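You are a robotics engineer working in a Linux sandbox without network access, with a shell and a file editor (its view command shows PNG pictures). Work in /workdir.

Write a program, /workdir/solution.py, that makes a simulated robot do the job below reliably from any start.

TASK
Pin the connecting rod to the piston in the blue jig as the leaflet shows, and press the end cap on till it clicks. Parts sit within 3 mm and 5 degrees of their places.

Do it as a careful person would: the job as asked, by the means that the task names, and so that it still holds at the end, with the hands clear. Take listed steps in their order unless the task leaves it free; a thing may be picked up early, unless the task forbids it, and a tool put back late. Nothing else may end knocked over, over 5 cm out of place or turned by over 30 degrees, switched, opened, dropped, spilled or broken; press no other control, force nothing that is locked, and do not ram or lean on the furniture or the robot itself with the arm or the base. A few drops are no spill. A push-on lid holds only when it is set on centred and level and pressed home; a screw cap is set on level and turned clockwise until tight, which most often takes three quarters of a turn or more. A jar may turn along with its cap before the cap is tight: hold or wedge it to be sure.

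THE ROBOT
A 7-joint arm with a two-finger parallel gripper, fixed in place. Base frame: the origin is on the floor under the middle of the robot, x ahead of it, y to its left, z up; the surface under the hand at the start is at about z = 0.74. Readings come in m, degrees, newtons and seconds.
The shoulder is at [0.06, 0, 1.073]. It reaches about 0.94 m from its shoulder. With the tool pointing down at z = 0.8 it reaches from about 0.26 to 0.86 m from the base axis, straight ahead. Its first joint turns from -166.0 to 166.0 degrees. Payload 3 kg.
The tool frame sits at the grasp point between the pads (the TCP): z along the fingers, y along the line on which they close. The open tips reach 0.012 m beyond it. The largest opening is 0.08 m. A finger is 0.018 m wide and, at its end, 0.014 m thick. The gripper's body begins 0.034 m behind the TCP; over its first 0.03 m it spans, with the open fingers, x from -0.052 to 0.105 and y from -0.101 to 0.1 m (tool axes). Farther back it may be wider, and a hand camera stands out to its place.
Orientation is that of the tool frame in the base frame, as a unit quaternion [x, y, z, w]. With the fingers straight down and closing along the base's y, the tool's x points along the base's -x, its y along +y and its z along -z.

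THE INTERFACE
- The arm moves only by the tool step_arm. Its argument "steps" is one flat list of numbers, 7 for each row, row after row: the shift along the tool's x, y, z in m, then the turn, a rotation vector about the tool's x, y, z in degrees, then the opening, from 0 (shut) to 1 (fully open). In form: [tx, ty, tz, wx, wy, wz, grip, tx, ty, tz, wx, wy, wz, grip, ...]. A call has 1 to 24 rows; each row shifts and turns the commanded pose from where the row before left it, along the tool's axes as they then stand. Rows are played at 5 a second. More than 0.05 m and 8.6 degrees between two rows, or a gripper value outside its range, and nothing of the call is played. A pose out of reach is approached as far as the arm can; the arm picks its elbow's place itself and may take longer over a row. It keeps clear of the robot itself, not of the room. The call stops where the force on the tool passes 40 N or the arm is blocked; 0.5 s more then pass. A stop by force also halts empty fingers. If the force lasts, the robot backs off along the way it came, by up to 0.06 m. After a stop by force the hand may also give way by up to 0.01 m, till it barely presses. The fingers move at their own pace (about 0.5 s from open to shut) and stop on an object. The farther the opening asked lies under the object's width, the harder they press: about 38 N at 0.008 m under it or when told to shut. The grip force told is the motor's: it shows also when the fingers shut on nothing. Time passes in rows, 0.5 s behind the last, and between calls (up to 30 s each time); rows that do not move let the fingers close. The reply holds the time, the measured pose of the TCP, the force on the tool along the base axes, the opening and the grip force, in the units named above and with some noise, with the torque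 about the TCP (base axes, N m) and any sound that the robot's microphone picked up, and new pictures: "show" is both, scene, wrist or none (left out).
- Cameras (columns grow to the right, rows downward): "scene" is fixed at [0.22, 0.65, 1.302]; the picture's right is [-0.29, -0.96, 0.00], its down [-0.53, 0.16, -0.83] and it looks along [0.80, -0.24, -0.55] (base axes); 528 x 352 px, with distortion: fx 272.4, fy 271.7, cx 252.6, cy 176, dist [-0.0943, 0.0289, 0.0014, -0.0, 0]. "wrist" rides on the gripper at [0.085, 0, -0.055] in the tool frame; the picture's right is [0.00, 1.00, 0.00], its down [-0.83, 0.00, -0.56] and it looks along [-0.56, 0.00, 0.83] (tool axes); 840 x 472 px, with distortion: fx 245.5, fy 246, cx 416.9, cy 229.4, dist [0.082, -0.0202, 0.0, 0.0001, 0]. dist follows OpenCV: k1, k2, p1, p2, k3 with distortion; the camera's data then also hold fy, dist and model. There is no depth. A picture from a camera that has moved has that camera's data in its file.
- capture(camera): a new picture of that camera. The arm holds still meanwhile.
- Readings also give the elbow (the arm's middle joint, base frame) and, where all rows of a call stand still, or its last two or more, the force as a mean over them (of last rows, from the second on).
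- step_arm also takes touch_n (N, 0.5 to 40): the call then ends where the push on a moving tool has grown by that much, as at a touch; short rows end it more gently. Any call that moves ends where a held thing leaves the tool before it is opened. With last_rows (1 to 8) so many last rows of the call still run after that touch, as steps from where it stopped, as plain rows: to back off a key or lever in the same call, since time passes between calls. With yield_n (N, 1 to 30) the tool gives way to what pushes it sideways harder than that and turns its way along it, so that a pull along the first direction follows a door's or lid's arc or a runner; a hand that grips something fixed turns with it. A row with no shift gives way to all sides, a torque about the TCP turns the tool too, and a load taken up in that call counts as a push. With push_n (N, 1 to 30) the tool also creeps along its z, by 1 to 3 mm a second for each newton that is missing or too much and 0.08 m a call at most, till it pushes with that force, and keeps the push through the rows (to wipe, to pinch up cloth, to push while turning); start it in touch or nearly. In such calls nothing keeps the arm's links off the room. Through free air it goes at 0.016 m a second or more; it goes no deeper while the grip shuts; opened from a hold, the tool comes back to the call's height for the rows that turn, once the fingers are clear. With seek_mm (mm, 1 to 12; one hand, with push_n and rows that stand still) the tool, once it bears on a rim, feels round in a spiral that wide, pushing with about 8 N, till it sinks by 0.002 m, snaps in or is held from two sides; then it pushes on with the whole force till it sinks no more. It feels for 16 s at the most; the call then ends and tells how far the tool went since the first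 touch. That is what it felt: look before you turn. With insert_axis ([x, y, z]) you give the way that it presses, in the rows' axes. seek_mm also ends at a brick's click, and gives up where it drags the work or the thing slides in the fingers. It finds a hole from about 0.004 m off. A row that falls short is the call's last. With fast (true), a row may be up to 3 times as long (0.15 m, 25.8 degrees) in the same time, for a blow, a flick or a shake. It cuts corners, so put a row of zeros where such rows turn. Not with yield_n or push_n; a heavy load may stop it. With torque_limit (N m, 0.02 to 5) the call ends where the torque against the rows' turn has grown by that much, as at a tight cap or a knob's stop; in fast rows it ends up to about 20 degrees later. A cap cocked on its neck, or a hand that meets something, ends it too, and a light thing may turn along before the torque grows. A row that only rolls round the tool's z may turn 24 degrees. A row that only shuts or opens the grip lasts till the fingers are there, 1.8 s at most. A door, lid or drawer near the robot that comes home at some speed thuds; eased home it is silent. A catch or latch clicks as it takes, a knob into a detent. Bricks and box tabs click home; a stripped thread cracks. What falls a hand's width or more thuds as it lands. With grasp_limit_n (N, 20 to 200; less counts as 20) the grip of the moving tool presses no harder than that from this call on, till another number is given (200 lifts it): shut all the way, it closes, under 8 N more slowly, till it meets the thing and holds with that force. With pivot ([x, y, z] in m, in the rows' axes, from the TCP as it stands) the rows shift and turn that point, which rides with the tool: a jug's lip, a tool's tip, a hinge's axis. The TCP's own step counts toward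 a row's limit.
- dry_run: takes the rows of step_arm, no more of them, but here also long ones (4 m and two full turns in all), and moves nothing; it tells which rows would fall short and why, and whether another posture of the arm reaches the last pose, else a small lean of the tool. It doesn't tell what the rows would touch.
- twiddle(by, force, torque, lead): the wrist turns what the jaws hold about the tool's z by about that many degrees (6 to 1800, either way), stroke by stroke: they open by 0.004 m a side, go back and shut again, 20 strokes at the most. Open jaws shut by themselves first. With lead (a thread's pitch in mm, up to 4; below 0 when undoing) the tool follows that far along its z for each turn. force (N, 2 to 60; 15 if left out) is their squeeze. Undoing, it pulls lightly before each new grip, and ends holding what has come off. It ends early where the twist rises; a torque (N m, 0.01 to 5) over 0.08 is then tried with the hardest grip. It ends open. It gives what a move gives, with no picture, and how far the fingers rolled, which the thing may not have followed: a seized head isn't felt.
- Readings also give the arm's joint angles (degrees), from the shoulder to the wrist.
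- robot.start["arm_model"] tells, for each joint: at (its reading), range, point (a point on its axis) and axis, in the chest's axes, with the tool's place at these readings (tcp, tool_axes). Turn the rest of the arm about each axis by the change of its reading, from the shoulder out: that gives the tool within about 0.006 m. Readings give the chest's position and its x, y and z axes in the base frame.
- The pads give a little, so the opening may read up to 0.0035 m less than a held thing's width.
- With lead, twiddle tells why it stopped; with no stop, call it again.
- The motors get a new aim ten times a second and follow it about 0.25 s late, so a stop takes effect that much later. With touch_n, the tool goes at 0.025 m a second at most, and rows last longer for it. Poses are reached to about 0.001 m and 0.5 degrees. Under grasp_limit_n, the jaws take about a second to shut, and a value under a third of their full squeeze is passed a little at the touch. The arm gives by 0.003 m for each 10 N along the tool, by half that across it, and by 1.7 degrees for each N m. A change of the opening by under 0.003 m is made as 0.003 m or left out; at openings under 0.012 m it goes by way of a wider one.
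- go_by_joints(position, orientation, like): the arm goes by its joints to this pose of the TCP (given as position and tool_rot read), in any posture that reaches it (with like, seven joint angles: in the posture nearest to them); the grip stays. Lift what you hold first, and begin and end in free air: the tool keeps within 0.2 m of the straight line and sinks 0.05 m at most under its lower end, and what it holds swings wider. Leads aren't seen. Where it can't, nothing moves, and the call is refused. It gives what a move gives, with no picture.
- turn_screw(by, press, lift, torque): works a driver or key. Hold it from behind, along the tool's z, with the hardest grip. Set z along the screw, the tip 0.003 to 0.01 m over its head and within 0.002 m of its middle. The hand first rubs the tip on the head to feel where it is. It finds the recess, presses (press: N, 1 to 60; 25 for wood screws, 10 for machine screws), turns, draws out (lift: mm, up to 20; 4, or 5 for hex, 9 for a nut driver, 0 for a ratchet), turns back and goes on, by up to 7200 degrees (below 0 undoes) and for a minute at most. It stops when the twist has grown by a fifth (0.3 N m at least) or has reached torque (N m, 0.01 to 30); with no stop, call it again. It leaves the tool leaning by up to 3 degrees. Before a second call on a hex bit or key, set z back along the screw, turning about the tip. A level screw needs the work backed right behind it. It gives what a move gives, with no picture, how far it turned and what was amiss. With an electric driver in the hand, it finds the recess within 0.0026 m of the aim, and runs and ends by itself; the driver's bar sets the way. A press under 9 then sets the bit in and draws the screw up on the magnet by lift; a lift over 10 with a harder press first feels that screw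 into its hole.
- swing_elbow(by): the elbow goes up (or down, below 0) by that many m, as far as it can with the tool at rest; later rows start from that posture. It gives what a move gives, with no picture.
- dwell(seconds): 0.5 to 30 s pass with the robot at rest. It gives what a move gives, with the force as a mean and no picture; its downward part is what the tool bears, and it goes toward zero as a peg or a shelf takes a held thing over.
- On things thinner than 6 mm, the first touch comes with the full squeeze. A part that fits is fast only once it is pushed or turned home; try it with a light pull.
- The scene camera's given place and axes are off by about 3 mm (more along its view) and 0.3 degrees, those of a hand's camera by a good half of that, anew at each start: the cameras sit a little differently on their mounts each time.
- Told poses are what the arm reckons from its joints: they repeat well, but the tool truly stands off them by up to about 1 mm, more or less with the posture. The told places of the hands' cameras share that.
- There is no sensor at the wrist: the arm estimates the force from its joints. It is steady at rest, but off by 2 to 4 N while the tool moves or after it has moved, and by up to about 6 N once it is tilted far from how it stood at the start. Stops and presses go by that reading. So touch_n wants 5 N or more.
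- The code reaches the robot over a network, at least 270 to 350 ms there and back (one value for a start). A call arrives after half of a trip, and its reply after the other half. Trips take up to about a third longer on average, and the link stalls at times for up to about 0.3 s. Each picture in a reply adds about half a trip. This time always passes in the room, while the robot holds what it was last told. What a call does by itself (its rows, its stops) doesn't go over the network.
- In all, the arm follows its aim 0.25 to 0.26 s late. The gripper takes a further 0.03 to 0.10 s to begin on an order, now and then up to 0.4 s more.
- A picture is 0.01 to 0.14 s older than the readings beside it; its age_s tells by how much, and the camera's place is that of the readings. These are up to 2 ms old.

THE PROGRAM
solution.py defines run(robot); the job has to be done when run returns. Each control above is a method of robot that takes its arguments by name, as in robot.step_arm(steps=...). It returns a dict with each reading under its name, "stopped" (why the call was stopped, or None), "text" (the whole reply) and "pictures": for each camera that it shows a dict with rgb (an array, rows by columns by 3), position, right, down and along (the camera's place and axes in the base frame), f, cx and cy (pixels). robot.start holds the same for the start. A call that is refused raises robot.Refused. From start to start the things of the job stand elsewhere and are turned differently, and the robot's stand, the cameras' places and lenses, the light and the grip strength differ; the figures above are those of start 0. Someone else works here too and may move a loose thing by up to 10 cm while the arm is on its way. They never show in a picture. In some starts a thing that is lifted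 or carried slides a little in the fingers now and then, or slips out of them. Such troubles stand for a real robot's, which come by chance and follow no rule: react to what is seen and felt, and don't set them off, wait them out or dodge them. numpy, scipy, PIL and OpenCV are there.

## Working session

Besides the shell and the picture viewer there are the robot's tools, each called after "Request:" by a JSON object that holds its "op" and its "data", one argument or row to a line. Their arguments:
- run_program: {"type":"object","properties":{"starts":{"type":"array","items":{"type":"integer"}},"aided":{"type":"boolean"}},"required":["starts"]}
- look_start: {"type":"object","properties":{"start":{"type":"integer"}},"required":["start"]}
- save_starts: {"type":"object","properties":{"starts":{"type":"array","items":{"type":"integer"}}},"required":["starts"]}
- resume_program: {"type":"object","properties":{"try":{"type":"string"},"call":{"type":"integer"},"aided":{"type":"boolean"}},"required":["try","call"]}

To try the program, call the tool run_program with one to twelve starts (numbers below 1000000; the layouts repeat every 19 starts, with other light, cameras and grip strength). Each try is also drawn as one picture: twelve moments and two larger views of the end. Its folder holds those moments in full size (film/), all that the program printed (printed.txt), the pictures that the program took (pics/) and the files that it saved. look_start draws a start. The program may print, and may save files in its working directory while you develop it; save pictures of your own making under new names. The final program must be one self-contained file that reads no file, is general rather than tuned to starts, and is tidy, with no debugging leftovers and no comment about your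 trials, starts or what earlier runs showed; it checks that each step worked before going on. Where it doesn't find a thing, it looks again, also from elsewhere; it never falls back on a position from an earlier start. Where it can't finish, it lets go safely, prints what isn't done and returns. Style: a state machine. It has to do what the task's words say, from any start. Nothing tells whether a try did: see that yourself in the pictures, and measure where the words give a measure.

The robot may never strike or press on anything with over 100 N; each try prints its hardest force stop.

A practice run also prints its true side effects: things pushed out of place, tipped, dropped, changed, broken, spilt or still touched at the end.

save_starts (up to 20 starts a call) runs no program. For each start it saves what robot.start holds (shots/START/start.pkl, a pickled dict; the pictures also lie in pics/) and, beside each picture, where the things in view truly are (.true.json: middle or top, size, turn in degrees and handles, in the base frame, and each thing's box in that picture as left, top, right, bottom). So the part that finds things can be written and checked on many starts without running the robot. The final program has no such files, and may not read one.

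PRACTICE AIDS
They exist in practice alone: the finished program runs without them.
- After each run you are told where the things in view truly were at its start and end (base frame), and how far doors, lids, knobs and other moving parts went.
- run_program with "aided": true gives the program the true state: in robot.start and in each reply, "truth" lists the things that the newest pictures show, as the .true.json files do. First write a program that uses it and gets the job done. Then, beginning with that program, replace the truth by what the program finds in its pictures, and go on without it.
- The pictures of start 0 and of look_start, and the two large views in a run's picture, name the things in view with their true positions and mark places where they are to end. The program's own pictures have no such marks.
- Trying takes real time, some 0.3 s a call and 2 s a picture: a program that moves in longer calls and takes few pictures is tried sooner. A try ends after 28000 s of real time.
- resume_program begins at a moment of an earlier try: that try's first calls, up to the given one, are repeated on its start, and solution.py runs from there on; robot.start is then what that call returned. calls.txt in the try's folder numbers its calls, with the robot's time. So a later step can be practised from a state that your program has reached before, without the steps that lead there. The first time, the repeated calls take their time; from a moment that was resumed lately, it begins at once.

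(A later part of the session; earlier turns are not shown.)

View /workdir/pics/a.png

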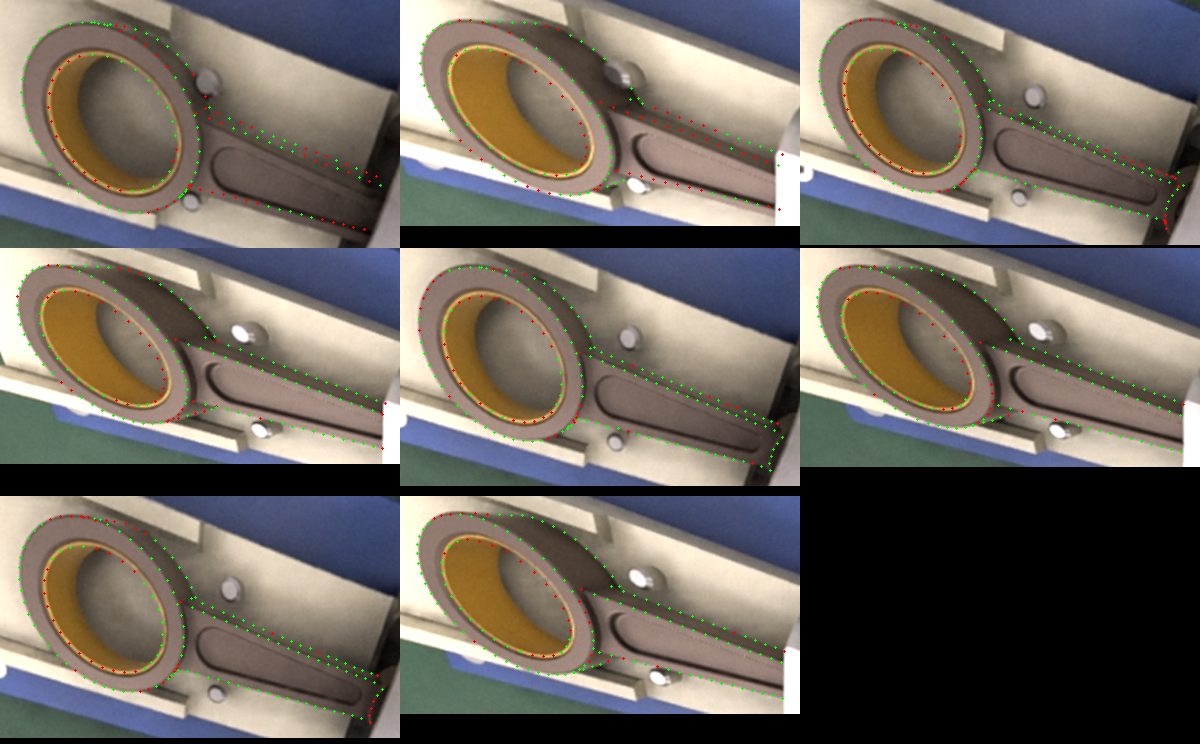

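```bash
cd /workdir && wc -l src/*.py dev/*.py && cat build.sh && cat src/10_geometry.py src/20_models.py
```

```text
   192 src/10_geometry.py
    72 src/20_models.py
   221 src/30_vision.py
   311 src/35_find.py
   288 src/40_motion.py
   202 src/45_plan.py
   419 src/50_job.py
    26 dev/ba.py
    35 dev/base.py
    85 dev/debug.py
    68 dev/dims.py
    46 dev/dims2.py
    25 dev/dims3.py
    15 dev/drop.py
    20 dev/extra_body.py
    10 dev/extra_circlip.py
    16 dev/extra_d1.py
    14 dev/extra_fine.py
    11 dev/fake.py
    34 dev/fixt.py
    50 dev/gather_job.py
    35 dev/lib.py
     3 dev/sub.py
    16 dev/t.py
    28 dev/util.py
    13 dev/x.py
  2255 total
#!/bin/bash
# build.sh -> final ; build.sh dev [extra] -> with hooks
cd /workdir
cat src/[1-5]*.py > solution.py
if [ "$1" = dev ]; then
  { echo; echo "EXTRA = r'''"; [ -n "$2" ] && cat dev/extra_$2.py; echo "'''"; cat dev/debug.py; } >> solution.py
fi
python -m py_compile solution.py
"""Pins a connecting rod to a piston in the blue jig and presses the end cap on.

The job runs as a state machine (class Job). Things are found by colour in the hand camera's
pictures and measured by fitting their edges; every move is checked against a model of the bench.
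Lengths are in metres unless a name says mm. A pose is a 4 x 4 matrix in the base frame.
"""
import collections
import copy
import functools
import itertools

import cv2
import numpy as np
from scipy.spatial import ConvexHull
from scipy.spatial.transform import Rotation

MM = 1e-3
X, Y, Z = np.eye(3)


# ---------------------------------------------------------------- geometry

def pose(position=(0, 0, 0), rotation=None):
    result = np.eye(4)
    result[:3, 3] = position
    if rotation is not None:
        result[:3, :3] = rotation
    return result


def turn(axis, degrees):
    return pose(rotation=cv2.Rodrigues(np.radians(degrees) * np.asarray(axis, float))[0])


def shift_mm(x=0.0, y=0.0, z=0.0):
    return pose(np.array([x, y, z]) * MM)


def twist(vector):
    """The pose for three shifts and a rotation vector."""
    return pose(vector[:3], cv2.Rodrigues(np.asarray(vector[3:], float))[0])


def inverse(frame):
    return pose(-frame[:3, :3].T @ frame[:3, 3], frame[:3, :3].T)


def apply(frame, points):
    return np.asarray(points) @ frame[:3, :3].T + frame[:3, 3]


def moved(frame, shift):
    return pose(frame[:3, 3] + shift, frame[:3, :3])


def unit(vectors):
    return vectors / np.maximum(np.linalg.norm(vectors, axis=-1, keepdims=True), 1e-12)


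def heading(vector):
    return np.degrees(np.arctan2(vector[1], vector[0]))


def wrap(degrees, middle=0.0):
    return (degrees - middle + 180.0) % 360.0 - 180.0 + middle


def angle_between(a, b):
    return np.degrees(np.arccos(np.clip(unit(a) @ unit(b), -1, 1)))


def rotation_vector(frame):
    return Rotation.from_matrix(frame[:3, :3]).as_rotvec()


def swing(source, target):
    """The shortest turn that takes one direction to another."""
    return turn(unit(np.cross(source, target) + 1e-9 * X), angle_between(source, target))


def gap(a, b):
    return float(np.linalg.norm(a[:3, 3] - b[:3, 3]))


def turn_gap(a, b):
    return float(np.degrees(np.linalg.norm(rotation_vector(inverse(a) @ b))))


def raised(frame, mm):
    return moved(frame, mm * MM * Z)


class Shape:
    """A rigid thing as convex pieces, with points along the edges that a picture can show.

    Rings are the rims of holes and screws; edges less than skin_mm under the surface count as in sight.
    """

    def __init__(self, pieces_mm, rings_mm=(), spacing_mm=3.0, skin_mm=0.25):
        self.skin = skin_mm * MM
        self.hulls = [ConvexHull(np.asarray(piece, float) * MM) for piece in pieces_mm]
        self.planes = [np.unique(hull.equations.round(7), axis=0) for hull in self.hulls]
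        self.corners = [hull.points[hull.vertices] for hull in self.hulls]
        self.vertices = np.vstack(self.corners)
        rows = [row for hull in self.hulls for row in self._hull_edges(hull, spacing_mm * MM)]
        rows += [row for ring in rings_mm for row in self._ring_edges(*ring, spacing_mm)]
        rows = np.array(rows)
        rows = rows[self.distance(rows[:, :3]) > -self.skin]
        self.points, self.tangents, self.normals_a, self.normals_b = np.split(rows[:, :12], 4, axis=1)
        self.sharp, self.lengths = rows[:, 12] > 0, rows[:, 13]
        self.low, self.high = self.vertices.min(axis=0), self.vertices.max(axis=0)
        self.middle = (self.low + self.high) / 2
        probes = np.vstack([self.vertices, self.points])
        self.probes = probes[np.unique((probes / (2.5 * MM)).round(), axis=0, return_index=True)[1]]

    @staticmethod
    def _hull_edges(hull, spacing):
        for face, neighbours in enumerate(hull.neighbors):
            for opposite, other in enumerate(neighbours):
                a, b = hull.equations[face, :3], hull.equations[other, :3]
                if other < face or a @ b > 0.9999:
                    continue
                start, end = hull.points[np.delete(hull.simplices[face], opposite)]
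                length = np.linalg.norm(end - start)
                count = max(1, round(length / spacing))
                for part in (np.arange(count) + 0.5) / count:
                    yield np.r_[start + part * (end - start), unit(end - start), a, b, a @ b < 0.9, length / count]

    @staticmethod
    def _ring_edges(centre, radius, normal, spacing):
        u = np.roll(np.abs(normal), 1)
        v = np.cross(normal, u)
        count = max(24, round(2 * np.pi * radius / spacing))
        for angle in np.arange(count) * 2 * np.pi / count:
            point = np.add(centre, radius * (np.cos(angle) * u + np.sin(angle) * v))
            tangent = np.cos(angle) * v - np.sin(angle) * u
            yield np.r_[point * MM, tangent, normal, normal, 1, 2 * np.pi * radius * MM / count]

    def distance(self, points):
        """Signed distance of points to the shape; never too large outside it."""
        return np.min([(points @ planes[:, :3].T + planes[:, 3]).max(axis=1) for planes in self.planes], axis=0)

    def nearest(self, points, far=0.03):
        points = points[np.all((points > self.low - far) & (points < self.high + far), axis=1)]
        return min(far, self.distance(points).min()) if len(points) else far

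    def hides(self, points, eye):
        """Which points the shape hides from the eye, all in the shape's frame."""
        hidden = np.zeros(len(points), bool)
        for planes in self.planes:
            here = points @ planes[:, :3].T + planes[:, 3] + self.skin
            there = planes[:, :3] @ eye + planes[:, 3] + self.skin
            with np.errstate(divide='ignore', invalid='ignore'):
                crossing = here / (here - there)
            enters = np.where(here > 0, np.where(there > 0, np.inf, crossing), 0).max(axis=1)
            leaves = np.where((here <= 0) & (there > 0), crossing, 1).min(axis=1)
            hidden |= enters < leaves
        return hidden

    def facing(self, eye):
        """Which edge points show as a crease or an outline from the eye."""
        sight = eye - self.points
        a, b = (sight * self.normals_a).sum(axis=-1) > 0, (sight * self.normals_b).sum(axis=-1) > 0
        return np.where(self.sharp, a | b, a ^ b)


def box(xs, ys, zs):
    return list(itertools.product(xs, ys, zs))


def prism_y(profile_xz, ys):
    return [(x, y, z) for x, z in profile_xz for y in ys]


def prism_x(profile_yz, xs):
    return [(x, y, z) for y, z in profile_yz for x in xs]


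def circle(radius, sides=48):
    angles = np.arange(sides) * 2 * np.pi / sides
    return radius * np.c_[np.cos(angles), np.sin(angles)]


def turned(profile_rz, x=0.0, y=0.0, sides=48):
    """A body of revolution about an upright axis."""
    return [(x + u, y + v, z) for radius, z in profile_rz for u, v in circle(radius, sides)]


def mirrored(*pieces):
    return [np.array(piece) * (1, side, 1) for piece in pieces for side in (1, -1)]


# ---------------------------------------------------------------- the things, in mm

def cradle(x):
    """The cream blocks that take a piston whose bore stands at x."""
    pieces = [box((-21, 12.4), (-13, 13), (12, 19)),
              prism_y([(30.6, 12), (42.1, 12), (42.1, 37.2), (35.1, 37.2), (30.6, 31.2)], (-18, 18))]
    pieces += mirrored(prism_x([(14, 12), (31, 12), (31, 26.5), (25, 26.5), (14, 15.2)], (-21, 29.1)))
    return [np.add(piece, (x, 0, 0)) for piece in pieces]


def screws(x, y, z, radius=5):
    return [((sx * x, sy * y, z), radius, Z) for sx in (1, -1) for sy in (1, -1)]


def piston_shape():
    """Origin where bore and axis cross, x to the crown, z to the side without the circlip."""
    crown = np.array(turned([(27, 14.6), (27, 30), (26.2, 31)]))[:, [2, 0, 1]]
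    angles = np.linspace(-1, 1, 17) * np.arcsin(21.1 / 27)
    skirt = prism_x([(side * 27 * np.cos(a), 27 * np.sin(a)) for a in angles for side in (1, -1)], (-21, 15.1))
    return Shape([crown, skirt], [((0, 0, side * 20.2), 7.2, side * Z) for side in (1, -1)], skin_mm=1.0)


def rod_shape():
    """Origin in the big end, x to the small end."""
    shank = box((16,), (-8.8, 8.8), (-5, 5)) + box((80,), (-5.6, 5.6), (-5, 5))
    eyes = [((x, 0, side * 8), radius, side * Z) for x, radius in ((0, 14.3), (88, 7.2)) for side in (1, -1)]
    return Shape([turned([(19.8, -8), (19.8, 8)]), turned([(11.3, -8), (11.3, 8)], 88, sides=32), shank], eyes)


@functools.lru_cache(None)
def finger_pieces(opening_mm):
    half = opening_mm / 2
    pad = box((-9, 9), (half, half + 14), (-7, 12))
    stem = box((-9, 9), (half + 6, half + 16), (-7,)) + box((-10.5, 10.5), (half + 14, half + 27), (-36, -27))
    return mirrored(pad, stem, box((-12, 12), (half + 6, half + 27), (-36, -24)))


@functools.lru_cache(None)
def gripper_outline(opening_mm):
    """What the hand camera sees of the gripper, in the tool frame."""
    return Shape(finger_pieces(opening_mm) + [box((-52, 24), (-130, 130), (-70, -34))], spacing_mm=10)


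@functools.lru_cache(None)
def gripper_shape(opening_mm):
    """Fingers, body, camera, camera stalk and wrist, in the tool frame."""
    return Shape(finger_pieces(opening_mm) + [
        prism_y([(33, -33), (-33, -33), (-53, -45.5), (-53, -135), (33, -135)], (-104, 104)),
        prism_y([(70, -62), (98.5, -51), (113, -70), (87, -88)], (-26, 26)),
        prism_y([(30, -84), (30, -102), (85, -64), (90, -82)], (-8, 8)),
        turned([(60, -290), (60, -135)], sides=12)], spacing_mm=8)


JIG = Shape([box((-117, 117), (-49.6, 49.6), (0, 12)),
             prism_y([(-102.7, 12), (26.1, 12), (26.1, 26.8), (23.1, 31.8), (-102.7, 31.8)], (-27, 27))]
            + mirrored(prism_x([(20.4, 31.8), (27, 31.8), (27, 36.9), (22.4, 36.9)], (-102.7, -32.4)),
                       turned([(3, 31.8), (3, 37.7)], -22.6, 14.9, 24))
            + cradle(48.5), screws(106.6, 39, 12.8))
NEST = Shape([box((-50, 50), (-50, 50), (0, 12))] + cradle(-10), screws(40, 39.5, 12.8))
SOCKET = Shape([box((-29.5, 29.5), (-29.5, 29.5), (0, 4)), turned([(14, 4), (14, 16)], sides=24)],
               screws(22, 22, 4.8))
LEAFLET = Shape([prism_y([(0, 0), (134, 264), (140, 264), (190, 0)], (-211, 211))], spacing_mm=10)
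PISTON = piston_shape()
ROD = rod_shape()
PIN = Shape([turned([(6, -17.75), (7, -16.75), (7, 16.75), (6, 17.75)], sides=32)],
            [((0, 0, side * 17.75), 3.7, side * Z) for side in (1, -1)], spacing_mm=2)
CAP = Shape([turned([(9.5, 0), (9.5, 4.3), (3, 5.6)], sides=32), turned([(5.8, -4.3), (6.9, -3), (6.9, 0)], sides=32)],
            spacing_mm=2)
SHAPES = {'jig': JIG, 'nest': NEST, 'socket': SOCKET, 'leaflet': LEAFLET,
          'piston': PISTON, 'rod': ROD, 'pin': PIN, 'cap': CAP}
```

```bash
cd /workdir && cat src/30_vision.py
```

```text
# ---------------------------------------------------------------- pictures

GAMMA = 2.2
CAMERA_LEAN = 34.22
CAMERA_IN_TOOL = shift_mm(85, 0, -55) @ turn(Y, -CAMERA_LEAN) @ turn(Z, 90)


def ramp(values, low, high):
    return np.clip((values - low) / (high - low), 0, 1)


def as_bytes(shares):
    return np.array([np.uint8(255.5 * np.minimum(share, 1)) for share in shares])


class View:
    """One picture and its camera; for the hand camera also the tool's pose and the gripper's opening."""

    def __init__(self, picture, opening=None):
        u, _, vt = np.linalg.svd(np.c_[picture['right'], picture['down'], picture['along']])
        self.told = pose(picture['position'], u @ vt)
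        self.camera = self.told
        self.tool, self.opening = self.told @ inverse(CAMERA_IN_TOOL), opening
        self.focal = np.array([picture['f'], picture.get('fy', picture['f'])])
        self.centre = np.array([picture['cx'], picture['cy']])
        self.lens = np.array(picture.get('dist', np.zeros(5)), float)
        self.rgb = np.asarray(picture['rgb'], np.uint8)
        self.size = np.array(self.rgb.shape[1::-1])
        self.tones = np.float32(((self.rgb + 0.3 * np.median(self.rgb)) / 255) ** GAMMA)
        self.edges = {}
        self.open = np.ones(self.rgb.shape[:2], np.float32)
        if opening is not None:
            self.open *= 1 - self.cover(gripper_outline(round(opening / MM)), self.tool, 5)

    @property
    def eye(self):
        return self.camera[:3, 3]

    def project(self, points, camera=None):
        """Pixels of points in the base frame; those outside the lens's field go off the picture."""
        camera = self.camera if camera is None else camera
        local = (points - camera[:3, 3]) @ camera[:3, :3]
        depth = np.maximum(local[..., 2], 1e-4)
        x, y = local[..., 0] / depth, local[..., 1] / depth
        r = x * x + y * y
        k1, k2, p1, p2, k3 = self.lens
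        gain = np.where(r < 3.8, 1 + r * (k1 + r * (k2 + r * k3)), 1.0)
        bent = np.stack([x * gain + 2 * p1 * x * y + p2 * (r + 2 * x * x),
                         y * gain + p1 * (r + 2 * y * y) + 2 * p2 * x * y], axis=-1)
        return np.clip(bent * self.focal + self.centre, -3000, 3000)

    @staticmethod
    def read(image, pixels):
        flat = pixels.reshape(-1, 2).astype(np.float32)
        padded = np.pad(flat, ((0, -len(flat) % 1000), (0, 0))).reshape(-1, 1000, 2)
        values = cv2.remap(image, padded, None, cv2.INTER_LINEAR).reshape(-1, *image.shape[2:])
        return values[:len(flat)].reshape(pixels.shape[:-1] + image.shape[2:])

    def colour(self, pixels, which):
        return self.read(self.colours[which], pixels) / np.float32(255)

    def colours(self):
        """For each colour, how far each pixel is of it. The green of the bench serves as the white balance."""
        red, green, blue = np.log(cv2.GaussianBlur(np.float32(self.rgb), (0, 0), 0.7) + 6).transpose(2, 0, 1)
        bench = (green - red > 0.12) & (green - blue > 0.03) & (self.open > 0)
        bench |= bench.sum() < 500
        warm, yellow, light = (tone - np.median(tone[bench]) for tone in (red - green, green - blue, green))
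        is_blue = ramp(-yellow, 0.25, 0.4) * ramp(-warm, -0.25, -0.12)
        is_brass = ramp(yellow, 0.22, 0.42) * ramp(warm, 0.2, 0.3)
        foreign = ramp(warm, 0.09, 0.19)
        return as_bytes([(1 - foreign) * ramp(yellow, -0.3, -0.18), is_blue, is_brass,
                         ramp(warm, 0.24, 0.33) * ramp(-light, -0.6, -0.3) * (1 - is_brass),
                         foreign * (1 - is_brass) * (1 - is_blue), ramp(light, 0.1, 0.5)])

    def outlines(self, which):
        """This view with nothing but one colour to tell things apart."""
        plain = copy.copy(self)
        plain.tones = np.dstack([1 + self.colours[which] / np.float32(255)] * 3)
        return plain

    def light(self):
        return np.log(cv2.GaussianBlur(self.rgb.mean(axis=2), (0, 0), 0.6) + 6)

    def edge_maps(self, spread_px):
        """Nearness to an edge, for each of eight directions across it."""
        if spread_px not in self.edges:
            self.edges[spread_px] = as_bytes(self._edge_maps(spread_px))
        return self.edges[spread_px]

    def _edge_maps(self, spread_px):
        tones = cv2.GaussianBlur(self.tones, (0, 0), 0.8)
        level = GAMMA * cv2.GaussianBlur(tones, (0, 0), 2).mean(axis=2)
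        dx, dy = (cv2.Sobel(tones, cv2.CV_32F, *order) / (8 * level[..., None]) for order in ((1, 0), (0, 1)))
        xx, xy, yy = (dx * dx).sum(axis=2), (dx * dy).sum(axis=2), (dy * dy).sum(axis=2)
        strength, direction = ramp(np.sqrt(xx + yy), 0.015, 0.06), np.arctan2(2 * xy, xx - yy)
        return np.array([cv2.GaussianBlur(np.float32(strength * ramp(np.cos(direction - k * np.pi / 4), 0.4, 0.85)),
                                          (0, 0), spread_px) for k in range(8)]) * max(1.0, 0.6 * spread_px)

    def cover(self, shape, frame, grow_px=0):
        """The mask of a shape's outline in the picture."""
        mask = np.zeros(self.rgb.shape[:2], np.uint8)
        for hull in shape.hulls:
            corners = apply(frame, hull.points[hull.simplices])
            steps = np.linspace(0, 1, 8 if len(corners) < 40 else 1, endpoint=False)[:, None, None, None]
            points = (corners + steps * (np.roll(corners, 1, axis=1) - corners)).reshape(-1, 3)
            points = points[(points - self.eye) @ self.camera[:3, 2] > 5 * MM]
            if len(points) > 2:
                cv2.fillConvexPoly(mask, cv2.convexHull(self.project(points).round().astype(np.int32)), 1)
        return cv2.dilate(mask, np.ones((2 * grow_px + 1,) * 2, np.uint8)).astype(np.float32)


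class Match:
    """The edge points of a shape that a view shows, each with the picture's edge nearest to it."""

    def __init__(self, view, shape, frame, reach_px, others=()):
        eye = apply(inverse(frame), view.eye)
        index = np.flatnonzero(shape.facing(eye))
        self.expected = shape.lengths[index].sum()
        index = index[~shape.hides(shape.points[index], eye)]
        points = apply(frame, shape.points[index])
        pixels = view.project(points)
        keep = (view.read(view.open, pixels) > 0.99) & np.all((pixels > 5) & (pixels < view.size - 6), axis=1)
        for other, place in others:
            back = inverse(place)
            keep[keep] = ~other.hides(apply(back, points[keep]), apply(back, view.eye))
        index, points, pixels = index[keep], points[keep], pixels[keep]
        along = view.project(points + 0.1 * MM * shape.tangents[index] @ frame[:3, :3].T) - pixels
        self.view, self.points = view, shape.points[index]
        self.lengths = np.linalg.norm(along, axis=1) * shape.lengths[index] / (0.1 * MM)
        along = unit(along)
        self.normals = along[:, ::-1] * (1, -1)
        self.offsets, self.strengths = self._search(view, pixels, along, reach_px)
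        self.targets = pixels + self.offsets[:, None] * self.normals

    def _search(self, view, pixels, along, reach_px):
        if not len(pixels):
            return np.zeros(0), np.zeros(0)
        step = 0.5
        offsets = np.arange(-reach_px - 3 * step, reach_px + 3.5 * step, step)
        line = pixels[:, None] + offsets[:, None] * self.normals[:, None]
        profile = sum(view.read(view.tones, line + side * along[:, None]) for side in (-1.2, 0, 1.2)) / 3
        slope = np.linalg.norm(profile[:, 4:] + profile[:, 3:-1] - profile[:, 1:-3] - profile[:, :-4], axis=2) / 3
        slope /= GAMMA * np.linalg.norm(profile, axis=2).mean(axis=1, keepdims=True) / np.sqrt(3) + 1e-6
        before, middle, after, offsets = slope[:, :-2], slope[:, 1:-1], slope[:, 2:], offsets[3:-3]
        merit = np.minimum(middle, 0.1 + 0.2 * middle) * np.exp(-(offsets / reach_px) ** 2)
        merit *= (middle >= before) & (middle > after)
        pick = np.arange(len(pixels)), merit.argmax(axis=1)
        a, b, c = before[pick], middle[pick], after[pick]
        fine = np.clip(0.5 * (a - c) / np.minimum(a - 2 * b + c, -1e-6), -0.5, 0.5)
        return offsets[pick[1]] + step * fine, np.clip((b - 0.012) / 0.04, 0, 1) * (merit[pick] > 0)

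    def errors(self, frame, camera=None):
        return ((self.view.project(apply(frame, self.points), camera) - self.targets) * self.normals).sum(axis=1)

    @property
    def weights(self):
        return self.strengths * np.minimum(self.lengths, 6.0) / 6.0


def robust_solve(errors, weights, start, usual, scale_px, rounds=3):
    """A Gauss-Newton step toward the values that make the errors least; usual holds their likely sizes."""
    now = errors(start)
    slopes = np.array([(errors(start + 1e-5 * axis) - now) / 1e-5 for axis in np.eye(len(start))]).T * usual
    change = np.zeros(len(start))
    for _ in range(rounds):
        trust = weights / (1 + ((now + slopes @ change) / scale_px) ** 2) ** 2
        change = -np.linalg.solve(slopes.T * trust @ slopes + np.eye(len(start)) * scale_px ** 2,
                                  slopes.T @ (trust * now) + scale_px ** 2 * start / usual)
    return start + change * usual


def agreement(matches):
    """The share of the visible edges that the pictures confirm."""
    confirmed = sum((m.lengths * m.strengths * np.exp(-(m.offsets / 1.0) ** 2)).sum() for m in matches)
    return confirmed / (sum(m.lengths.sum() for m in matches) + 10.0)


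def freedom(shifts_mm, turns_degrees):
    """How far a pose may be off, along and about three axes."""
    return np.r_[np.broadcast_to(shifts_mm, 3) * MM, np.radians(np.broadcast_to(turns_degrees, 3))]


FREE = freedom(15, 20)
RESTING = freedom((15, 15, 0.1), (0.01, 0.01, 20))
SQUARE = freedom((10, 10, 1), (0.5, 0.5, 20))


def fit(views, shape, frame, usual=FREE, reaches=(6, 4, 3, 2, 1.5), others=(), axes=np.eye(4)):
    """Draws a pose onto the edges in the views; also tells how well they agree with it."""
    pivot = pose(frame[:3, 3], axes[:3, :3])
    relative, change = inverse(pivot) @ frame, np.zeros(6)
    for reach in reaches:
        matches = [Match(view, shape, frame, reach, others) for view in views]
        change = robust_solve(lambda v: np.concatenate([m.errors(pivot @ twist(v) @ relative) for m in matches]),
                              np.concatenate([m.weights for m in matches]), change, usual, reach / 2)
        frame = pivot @ twist(change) @ relative
    return frame, agreement([Match(view, shape, frame, 2.0, others) for view in views])


def best_fit(views, shape, frames, **options):
    return max((fit(views, shape, frame, **options) for frame in frames), key=lambda result: result[1])


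def calibrate(views, jig):
    """The jig's pose and the error of the hand camera's mounting, from views all round the jig."""
    starts = [jig @ shift_mm(x, y) for x in (-6, 0, 6) for y in (-6, 0, 6)]
    seen = [best_fit([view], JIG, starts, usual=freedom(4, 0.3))[0] for view in views]
    change = np.zeros(12)
    for reach, scale in ((2, 10), (2, 3), (2, 1), (1.5, 0.75)):
        matches = [Match(view, JIG, place, reach) for view, place in zip(views, seen)]
        change = robust_solve(
            lambda v: np.concatenate([m.errors(jig @ twist(v[:6]), m.view.told @ twist(v[6:])) for m in matches]),
            np.concatenate([m.weights for m in matches]), change, np.r_[FREE, freedom(3, 0.3)], scale)
        for view in views:
            view.camera = view.told @ twist(change[6:])
        seen = [jig @ twist(change[:6])] * len(views)
    return seen[0], twist(change[6:]), agreement(matches)
```

```bash
cd /workdir && cat src/35_find.py
```

```text
# ---------------------------------------------------------------- finding things

GREEN, BLUE, BRASS, BROWN, METAL, BRIGHT = range(6)


def grid(frame, half_x, half_y, cell):
    xs, ys = np.meshgrid(np.arange(-half_x, half_x, cell), np.arange(-half_y, half_y, cell))
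    return apply(frame, np.dstack([xs, ys, np.zeros_like(xs)]))


def jig_candidates(views, bench_z):
    """Poses of blue plates with a pale middle that lie on green, the likeliest first."""
    cell = 5 * MM
    points = grid(pose((0, 0, bench_z + 12 * MM)), 1.05, 1.05, cell)
    maps = []
    for view in views:
        pixels = view.project(points)
        blue, green, bright, metal = (view.colour(pixels, which) * view.read(view.open, pixels)
                                      for which in (BLUE, GREEN, BRIGHT, METAL))
        maps.append([blue, green, bright * metal])
    scores, yaws = [], range(0, 180, 6)
    for yaw in yaws:
        u, v, _ = np.abs(grid(turn(Z, -yaw), 32.5 * cell, 32.5 * cell, cell) / MM).transpose(2, 0, 1)
        plate, middle, round_it = (u < 117) & (v < 50), (u < 95) & (v < 25), (u < 145) & (v < 80)
        kernels = [np.float32(k / k.sum()) for k in (plate & ~middle, round_it & ~plate, middle)]
        scores.append(sum(np.prod([cv2.filter2D(m, -1, k) for m, k in zip(trio, kernels)], axis=0) for trio in maps))
    scores = np.array(scores)
    return [pose(points[at] - 12 * MM * Z) @ turn(Z, yaws[scores[:, at[0], at[1]].argmax()])
            for at in peaks(scores.max(axis=0), 0.08, 20, 3)]


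def peaks(scores, least, apart, count):
    scores, found = scores.astype(np.float32), []
    while len(found) < count and scores.max() > least:
        row, column = np.unravel_index(scores.argmax(), scores.shape)
        found.append((row, column))
        cv2.circle(scores, (int(column), int(row)), apart, 0.0, -1)
    return found


def fit_jig(views, rough):
    starts = [rough @ shift_mm(x, y) @ turn(Z, yaw) for yaw in (0, 180) for x in (-8, 8) for y in (-6, 6)]
    return best_fit(views, JIG, starts, usual=RESTING, reaches=(14, 10, 7, 5, 3, 2))


def find_leaflet(views, facing):
    """The leaflet stands behind the jig: pale inside its lower edge, with bench green round it."""
    ys, slope = np.linspace(-195, 195, 14), np.array([134, 0, 264]) / 296
    inside = [d * slope + (0, y, 0) for y in ys for d in (5, 20)]
    inside += [d * slope + (0, y, 0) for y in (-205, 205, -190, 190) for d in (15, 40, 65, 90)]
    outside = [(-d, y, 0) for y in ys for d in (8, 25)]
    outside += [(-10, y, 0) for y in (-230, 230)] + [d * slope + (0, y, 0) for y in (-222, 222) for d in (5, 20, 35)]
    points = np.array(inside + outside) * MM
    wanted = np.r_[np.zeros(len(inside)), np.ones(len(outside))]

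    def best(frames):
        placed = np.array([apply(frame, points) for frame in frames])
        score = 0
        for view in views:
            pixels = view.project(placed)
            right = 1 - 2 * np.abs(view.colour(pixels, GREEN) - wanted)
            score = score + np.c_[(right * view.read(view.open, pixels)).sum(1), view.read(view.open, pixels).sum(1)]
        merit = score[:, 0] / (score[:, 1] + 40)
        return frames[merit.argmax()], merit.max()

    frame, _ = best([facing @ shift_mm(x, y) @ turn(Z, yaw)
                     for x in range(80, 400, 12) for y in range(-400, 400, 20) for yaw in range(-24, 25, 4)])
    return best([frame @ shift_mm(x, y) @ turn(Z, yaw)
                 for x in range(-16, 17, 2) for y in range(-30, 31, 3) for yaw in range(-4, 5)])


def resting(shape, attitude):
    """The attitude raised so that the shape just touches the plane z = 0."""
    return moved(attitude, -apply(attitude, shape.vertices)[:, 2].min() * Z)


def rests(shape, attitudes, yaws):
    return [turn(Z, yaw) @ resting(shape, attitude) for attitude in attitudes for yaw in yaws]


UPRIGHT = np.eye(4)
PISTON_LYING = turn(Y, -9.7)
ALL_ROUND, HALF_ROUND = range(0, 360, 12), range(0, 180, 12)
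RESTS = {
    'piston': rests(PISTON, [PISTON_LYING, turn(Y, -28), turn(Y, 12), turn(Y, 28)]
                    + [turn(X, roll) for roll in (40, 65, 90, 115, 140)], ALL_ROUND)
    + rests(PISTON, [turn(Y, 90), turn(Y, -90)], HALF_ROUND),
    'rod': rests(ROD, [shift_mm(-x) for x in (0, 29, 58, 88)] + [turn(Y, 5.5) @ turn(X, 90)], range(0, 360, 6)),
    'pin': rests(PIN, [UPRIGHT], [0]) + rests(PIN, [turn(Y, 90)], HALF_ROUND),
    'cap': rests(CAP, [UPRIGHT, turn(Y, 180)], [0]) + rests(CAP, [turn(Y, 49), turn(Y, 90)], range(0, 360, 20)),
}
ASKEW = {
    'piston': [],
    'rod': [turn(Z, yaw) @ shift_mm(z=8) @ turn(Y, pitch) @ shift_mm(-x)
            for yaw in range(0, 360, 8) for x, pitch in ((0, 20), (44, 18), (44, -18), (88, -20))],
    'pin': rests(PIN, [turn(Y, 65), turn(Y, 35)], range(0, 360, 20)),
    'cap': rests(CAP, [turn(Y, 25), turn(Y, 150)], range(0, 360, 30)),
}
COLOUR = {'piston': METAL, 'rod': BROWN, 'pin': METAL, 'cap': BRASS}
USUAL_COLOUR_SHARE = {'piston': 0.8, 'rod': 0.5, 'pin': 0.25, 'cap': 0.7}
SPAN = {'piston': 0.015, 'rod': 0.015, 'pin': 0.006, 'cap': 0.006}
BLOBS_MM = {'piston': [(24, 26)], 'rod': [(20, 14)], 'pin': [(7, 34), (7, 10)], 'cap': [(8, 8), (8, 36)]}
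JIG_FITTINGS = Shape([corners / MM for corners in JIG.corners[1:]]
                     + [turned([(6, 12), (6, 13)], x, y, 12) for x in (-106.6, 106.6) for y in (-39, 39)],
                     spacing_mm=50)


def spots(views, name, bench, area, count=4):
    """Places on the bench where the views show an unexplained blob of the part's colour and size."""
    cell, found = 2 * MM, []
    masks = []
    for view in views:
        mask = view.open.copy()
        for other, place in bench.places.items():
            if other != name and (name != 'cap' or other in ('leaflet', 'rod')):
                mask *= 1 - view.cover(JIG_FITTINGS if other == 'jig' else SHAPES[other], place, 2)
        masks.append(mask)
    for radius, height in BLOBS_MM[name]:
        points = grid(moved(area[0], height * MM * Z), *area[1:], cell)
        colour, seen = 0, 0
        for view, mask in zip(views, masks):
            pixels = view.project(points)
            weight = view.read(mask, pixels) * np.minimum(1, (0.4 / np.linalg.norm(points - view.eye, axis=2)) ** 4)
            colour, seen = colour + weight * view.colour(pixels, COLOUR[name]), seen + weight
        half = round(1.8 * radius * MM / cell)
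        reach = np.linalg.norm(grid(UPRIGHT, half + 0.5, half + 0.5, 1.0)[..., :2] + 0.5, axis=2) * cell / MM / radius
        inside, around = (cv2.filter2D(colour, -1, kernel / kernel.sum())
                          / (cv2.filter2D(seen, -1, kernel / kernel.sum()) + 0.15)
                          for kernel in (reach < 1, (reach > 1.3) & (reach < 1.8)))
        scores = inside - around
        found += [(scores[at], points[at] - height * MM * Z) for at in peaks(scores, 0.12, 2 * half, count)]
    return [point for _, point in sorted(found, key=lambda item: -item[0])[:count]]


def guesses(views, name, spot, span, attitudes):
    """The ways of lying near a spot, each with how well its edges and colour suit the views; the best first."""
    shape = SHAPES[name]
    step = 3 * MM if name in ('piston', 'rod') else 2 * MM
    shifts = grid(UPRIGHT, span + step / 2, span + step / 2, step).reshape(-1, 3)
    middles = [corners.mean(axis=0) for corners in shape.corners]
    inner = np.vstack([0.8 * c[::1 + len(c) // 14] + 0.2 * m for c, m in zip(shape.corners, middles)])
    ranked = []
    for rest in attitudes:
        frame, edges, length, colour, seen = moved(rest, spot), 0, 0, 0, 0
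        for view in views:
            eye = apply(inverse(frame), view.eye)
            index = np.flatnonzero(shape.facing(eye))[::2]
            index = index[~shape.hides(shape.points[index], eye)]
            points = apply(frame, shape.points[index])
            pixels = view.project(points)
            along = view.project(points + shape.lengths[index, None] * shape.tangents[index] @ frame[:3, :3].T) - pixels
            bins = np.round(np.arctan2(along[:, 0], -along[:, 1]) * 8 / np.pi).astype(int) % 8
            slide = (view.project(frame[:3, 3] + shifts) - view.project(frame[:3, 3]))[:, None]
            u, v = np.clip(pixels + slide, 0, view.size - 1).round().astype(int).transpose(2, 0, 1)
            weight = np.linalg.norm(along, axis=1) * view.read(view.open, pixels + slide)
            spread = max(1, round(0.45 * step * view.focal[0] / np.linalg.norm(view.eye - spot)))
            edges = edges + (view.edge_maps(spread)[bins, v, u] / 255 * weight).sum(axis=1)
            length = length + weight.sum(axis=1)
            pixels = view.project(apply(frame, inner)) + slide
            colour = colour + (view.colour(pixels, COLOUR[name]) * view.read(view.open, pixels)).sum(axis=1)
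            seen = seen + view.read(view.open, pixels).sum(axis=1)
        standing_pin = name == 'pin' and abs(rest[2, 2]) > 0.9
        score = edges / (length + 20) + 0.5 * (0.6 if standing_pin else colour / (seen + 3))
        ranked.append((score.max(), moved(frame, shifts[score.argmax()])))
    return sorted(ranked, key=lambda item: -item[0])


def best_views(views, point, count):
    """The nearest views that show a point."""
    def shows(view):
        around = point + 0.012 * np.array([X, -X, Y, -Y, Z, -Z])
        return view.read(view.open, view.project(around)).mean() > 0.6

    return sorted(filter(shows, views), key=lambda view: np.linalg.norm(view.eye - point))[:count]


def colour_shares(views, name, place):
    """The shares of a part's colour inside its outline and just outside it."""
    totals = np.zeros((2, 2))
    for view in views:
        inside = view.cover(SHAPES[name], place)
        around = cv2.dilate(inside, np.ones((9, 9), np.uint8)) - inside
        totals += [(cv2.sumElems(mask * view.colours[COLOUR[name]])[0] / 255, cv2.sumElems(mask)[0])
                   for mask in (inside * view.open, around * view.open)]
    return totals[:, 0] / (totals[:, 1] + 1)


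NEAR_MISSES = {
    'piston': [shift_mm(x) for x in (-4, 4)] + [turn(X, roll) for roll in range(18, 180, 18)]
    + [turn(axis, degrees) for axis in (Y, Z) for degrees in (-8, 8)],
    'rod': [shift_mm(x, 0, z) for x, z in ((-4, 0), (4, 0), (0, -3), (0, 3))] + [turn(Y, -6), turn(Y, 6)],
    'pin': [shift_mm(y=-2), shift_mm(y=2), shift_mm(z=-3), shift_mm(z=3), turn(X, -8), turn(X, 8)],
    'cap': [shift_mm(z=-2), shift_mm(z=2)],
}
Sighting = collections.namedtuple('Sighting', 'place quality score merit')


def sight(views, name, start, usual, bench):
    """Fits a part. Its score ranks rival poses; its merit tells how far the part is there at all.

    The highlights on a fallen pin pass for edges, so its outline by colour is fitted as well.
    """
    outlines = [view.outlines(METAL) for view in views if name == 'pin' and abs(start[2, 2]) < 0.9]
    place, quality = fit(views + outlines, SHAPES[name], start, usual, others=bench.others(name))
    inside, around = colour_shares(views, name, place)
    sunk_mm = max(0.0, -1 - bench.room(SHAPES[name], place, (name,), berth=0) / MM)
    merit = (quality + 0.5 * max(0.0, inside - around - 0.5)) * min(1.0, inside / USUAL_COLOUR_SHARE[name])
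    return Sighting(place, quality, quality + 0.6 * (inside - around) - 0.03 * sunk_mm, merit * (sunk_mm < 4))


def polish(views, name, frames, bench):
    """The best fit from these poses, and from the poses that are easily taken for it."""
    def sighting(start):
        square = name in ('pin', 'cap') and not 0.05 < abs(start[2, 2]) < 0.99
        return sight(views, name, start, SQUARE if square else FREE, bench)

    def best_of(starts):
        return max(map(sighting, starts), key=lambda item: item.score)

    best = best_of(frames)
    for _ in range(3):
        other = best_of([best.place @ miss for miss in NEAR_MISSES[name]])
        if other.score < best.score + 0.02:
            break
        best = other
    if name == 'cap':
        # A cap on its head has an upright cap's outline and the stem's edges besides.
        best = max(best, sighting(best.place @ shift_mm(z=4.3) @ turn(X, 180)),
                   key=lambda item: item.quality * (1.25 if item.place[2, 2] < -0.7 else 1))
    return best


def recognise(views, name, spot, span, bench):
    """The part that lies near a spot, if any view shows the spot."""
    views = best_views(views, spot + 0.02 * Z, 3)
    ranked = guesses(views, name, spot, span, RESTS[name]) if views else []
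    return [polish(views, name, [frame for _, frame in ranked[:6]], bench)] if views else []


def recognise_perched(views, name, bench):
    """The best matches for a part that has fallen onto the jig or the nest."""
    span, ranked = SPAN[name] + 2 * MM, []
    for fixture in ('jig', 'nest'):
        counts = np.ceil(SHAPES[fixture].high[:2] / (2 * span))
        for steps in itertools.product(*(np.arange(-count, count + 1) for count in counts)):
            point = apply(bench.places[fixture], np.r_[steps, 0] * 2 * span)
            spot = bench.support(point, BLOBS_MM[name][0][0] * MM, name)
            near = best_views(views, spot + 0.01 * Z, 3)
            patch = grid(pose(spot + 0.01 * Z), span, span, 2 * MM)
            coloured = [view.colour(view.project(patch), COLOUR[name]).max() > 0.5 for view in near]
            if spot[2] > bench.height and sum(coloured) > 1:
                ranked += [(*guess, near) for guess in guesses(near, name, spot, span, RESTS[name] + ASKEW[name])[:2]]
    clear = (item for item in sorted(ranked, key=lambda item: -item[0])
             if bench.room(SHAPES[name], item[1], (name,), berth=0) > -10 * MM)
    return [polish(near, name, [frame], bench) for _, frame, near in itertools.islice(clear, 10)]


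def leads(views, name, bench, fallen=False):
    """Poses at which the views seem to show a part, the likeliest first."""
    sightings = recognise_perched(views, name, bench) if fallen else []
    for spot in spots(views, name, bench, (bench.facing, 0.4, 0.55)):
        sightings += recognise(views, name, spot, SPAN[name], bench)
    found = sorted((item for item in sightings if item.merit > 0.25), key=lambda item: -item.merit)
    return [item.place for rank, item in enumerate(found) if item.merit > 0.7 * found[0].merit
            and all(gap(item.place, other.place) > 0.015 for other in found[:rank])]


def measure_held(view, name, holds):
    """The pose of a part in the hand, given its earlier ones. It counts as slid only if the picture shows that."""
    shape, tool = SHAPES[name], view.tool
    twisting, depth_mm = (2.0, 2.5) if name in ('piston', 'rod') else (0.5, 0.6)
    still, quality = best_fit([view], shape, [tool @ hold for hold in holds], axes=tool,
                              usual=freedom((0.7, 0.4, 0.5), (twisting, 2, twisting)))
    starts = [raised(tool @ turn(Y, pitch) @ holds[-1], -drop)
              for pitch in (0, -10, 10, -22, 22) for drop in (0, 2.5, 5, 8)]
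    starts += [tool @ shift_mm(x) @ holds[-1] for x in (-3, 3)]
    slid, rival = best_fit([view], shape, starts, axes=tool @ turn(Y, -52),
                           usual=freedom((2.5, 0.4, depth_mm), (twisting, 8, twisting)))
    apart_px = np.linalg.norm(np.subtract(*(view.project(apply(place, shape.probes)) for place in (slid, still))), axis=1)
    if rival > max(quality + 0.1, 0.5) and apart_px.mean() > 2:
        return inverse(tool) @ slid, rival
    return inverse(tool) @ still, quality


def rim_steps(view, frame, radius_mm):
    """The step in brightness outward across a circle, from -1 to 1, for each small shift and all round it."""
    shifts = grid(UPRIGHT, 0.95 * MM, 0.95 * MM, 0.15 * MM).reshape(-1, 1, 3)
    inner, outer = (view.read(view.light, view.project(apply(frame, shifts + np.c_[ring, np.zeros(len(ring))] * MM)))
                    for ring in (circle(radius_mm - 0.3, 36), circle(radius_mm + 0.3, 36)))
    return np.clip((outer - inner) / 0.2, -1, 1)


def circlip_sign(view, piston):
    """Above 0 if the mouth on the piston's z side shows the circlip's two rims, below 0 if the open chamfer's."""
    def rim(radius_mm, height_mm):
        return np.abs(rim_steps(view, piston @ shift_mm(z=height_mm), radius_mm)).mean(axis=1)

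    circlip = rim(7.2, 20.6) + rim(5.7, 20.5) - rim(6.45, 20.5) - rim(8.25, 21.1)
    chamfer = rim(7.2, 19.9) + rim(8.25, 21.1) - rim(6.2, 20.5) - rim(9.2, 21.1)
    return circlip.max() - chamfer.max()


def pin_end(views, piston):
    """The height in mm over the piston's axis at which the pin's dark hole shows best, and how well."""
    def merit(height_mm):
        frame = piston @ shift_mm(z=height_mm)
        return np.mean([rim_steps(view, frame, 3.9).mean(axis=1) for view in views], axis=0).max()

    heights = np.arange(12, 54, 0.5)
    merits = np.array([merit(height) for height in heights])
    return heights[merits > merits.max() - 0.03].mean(), merits.max()
```

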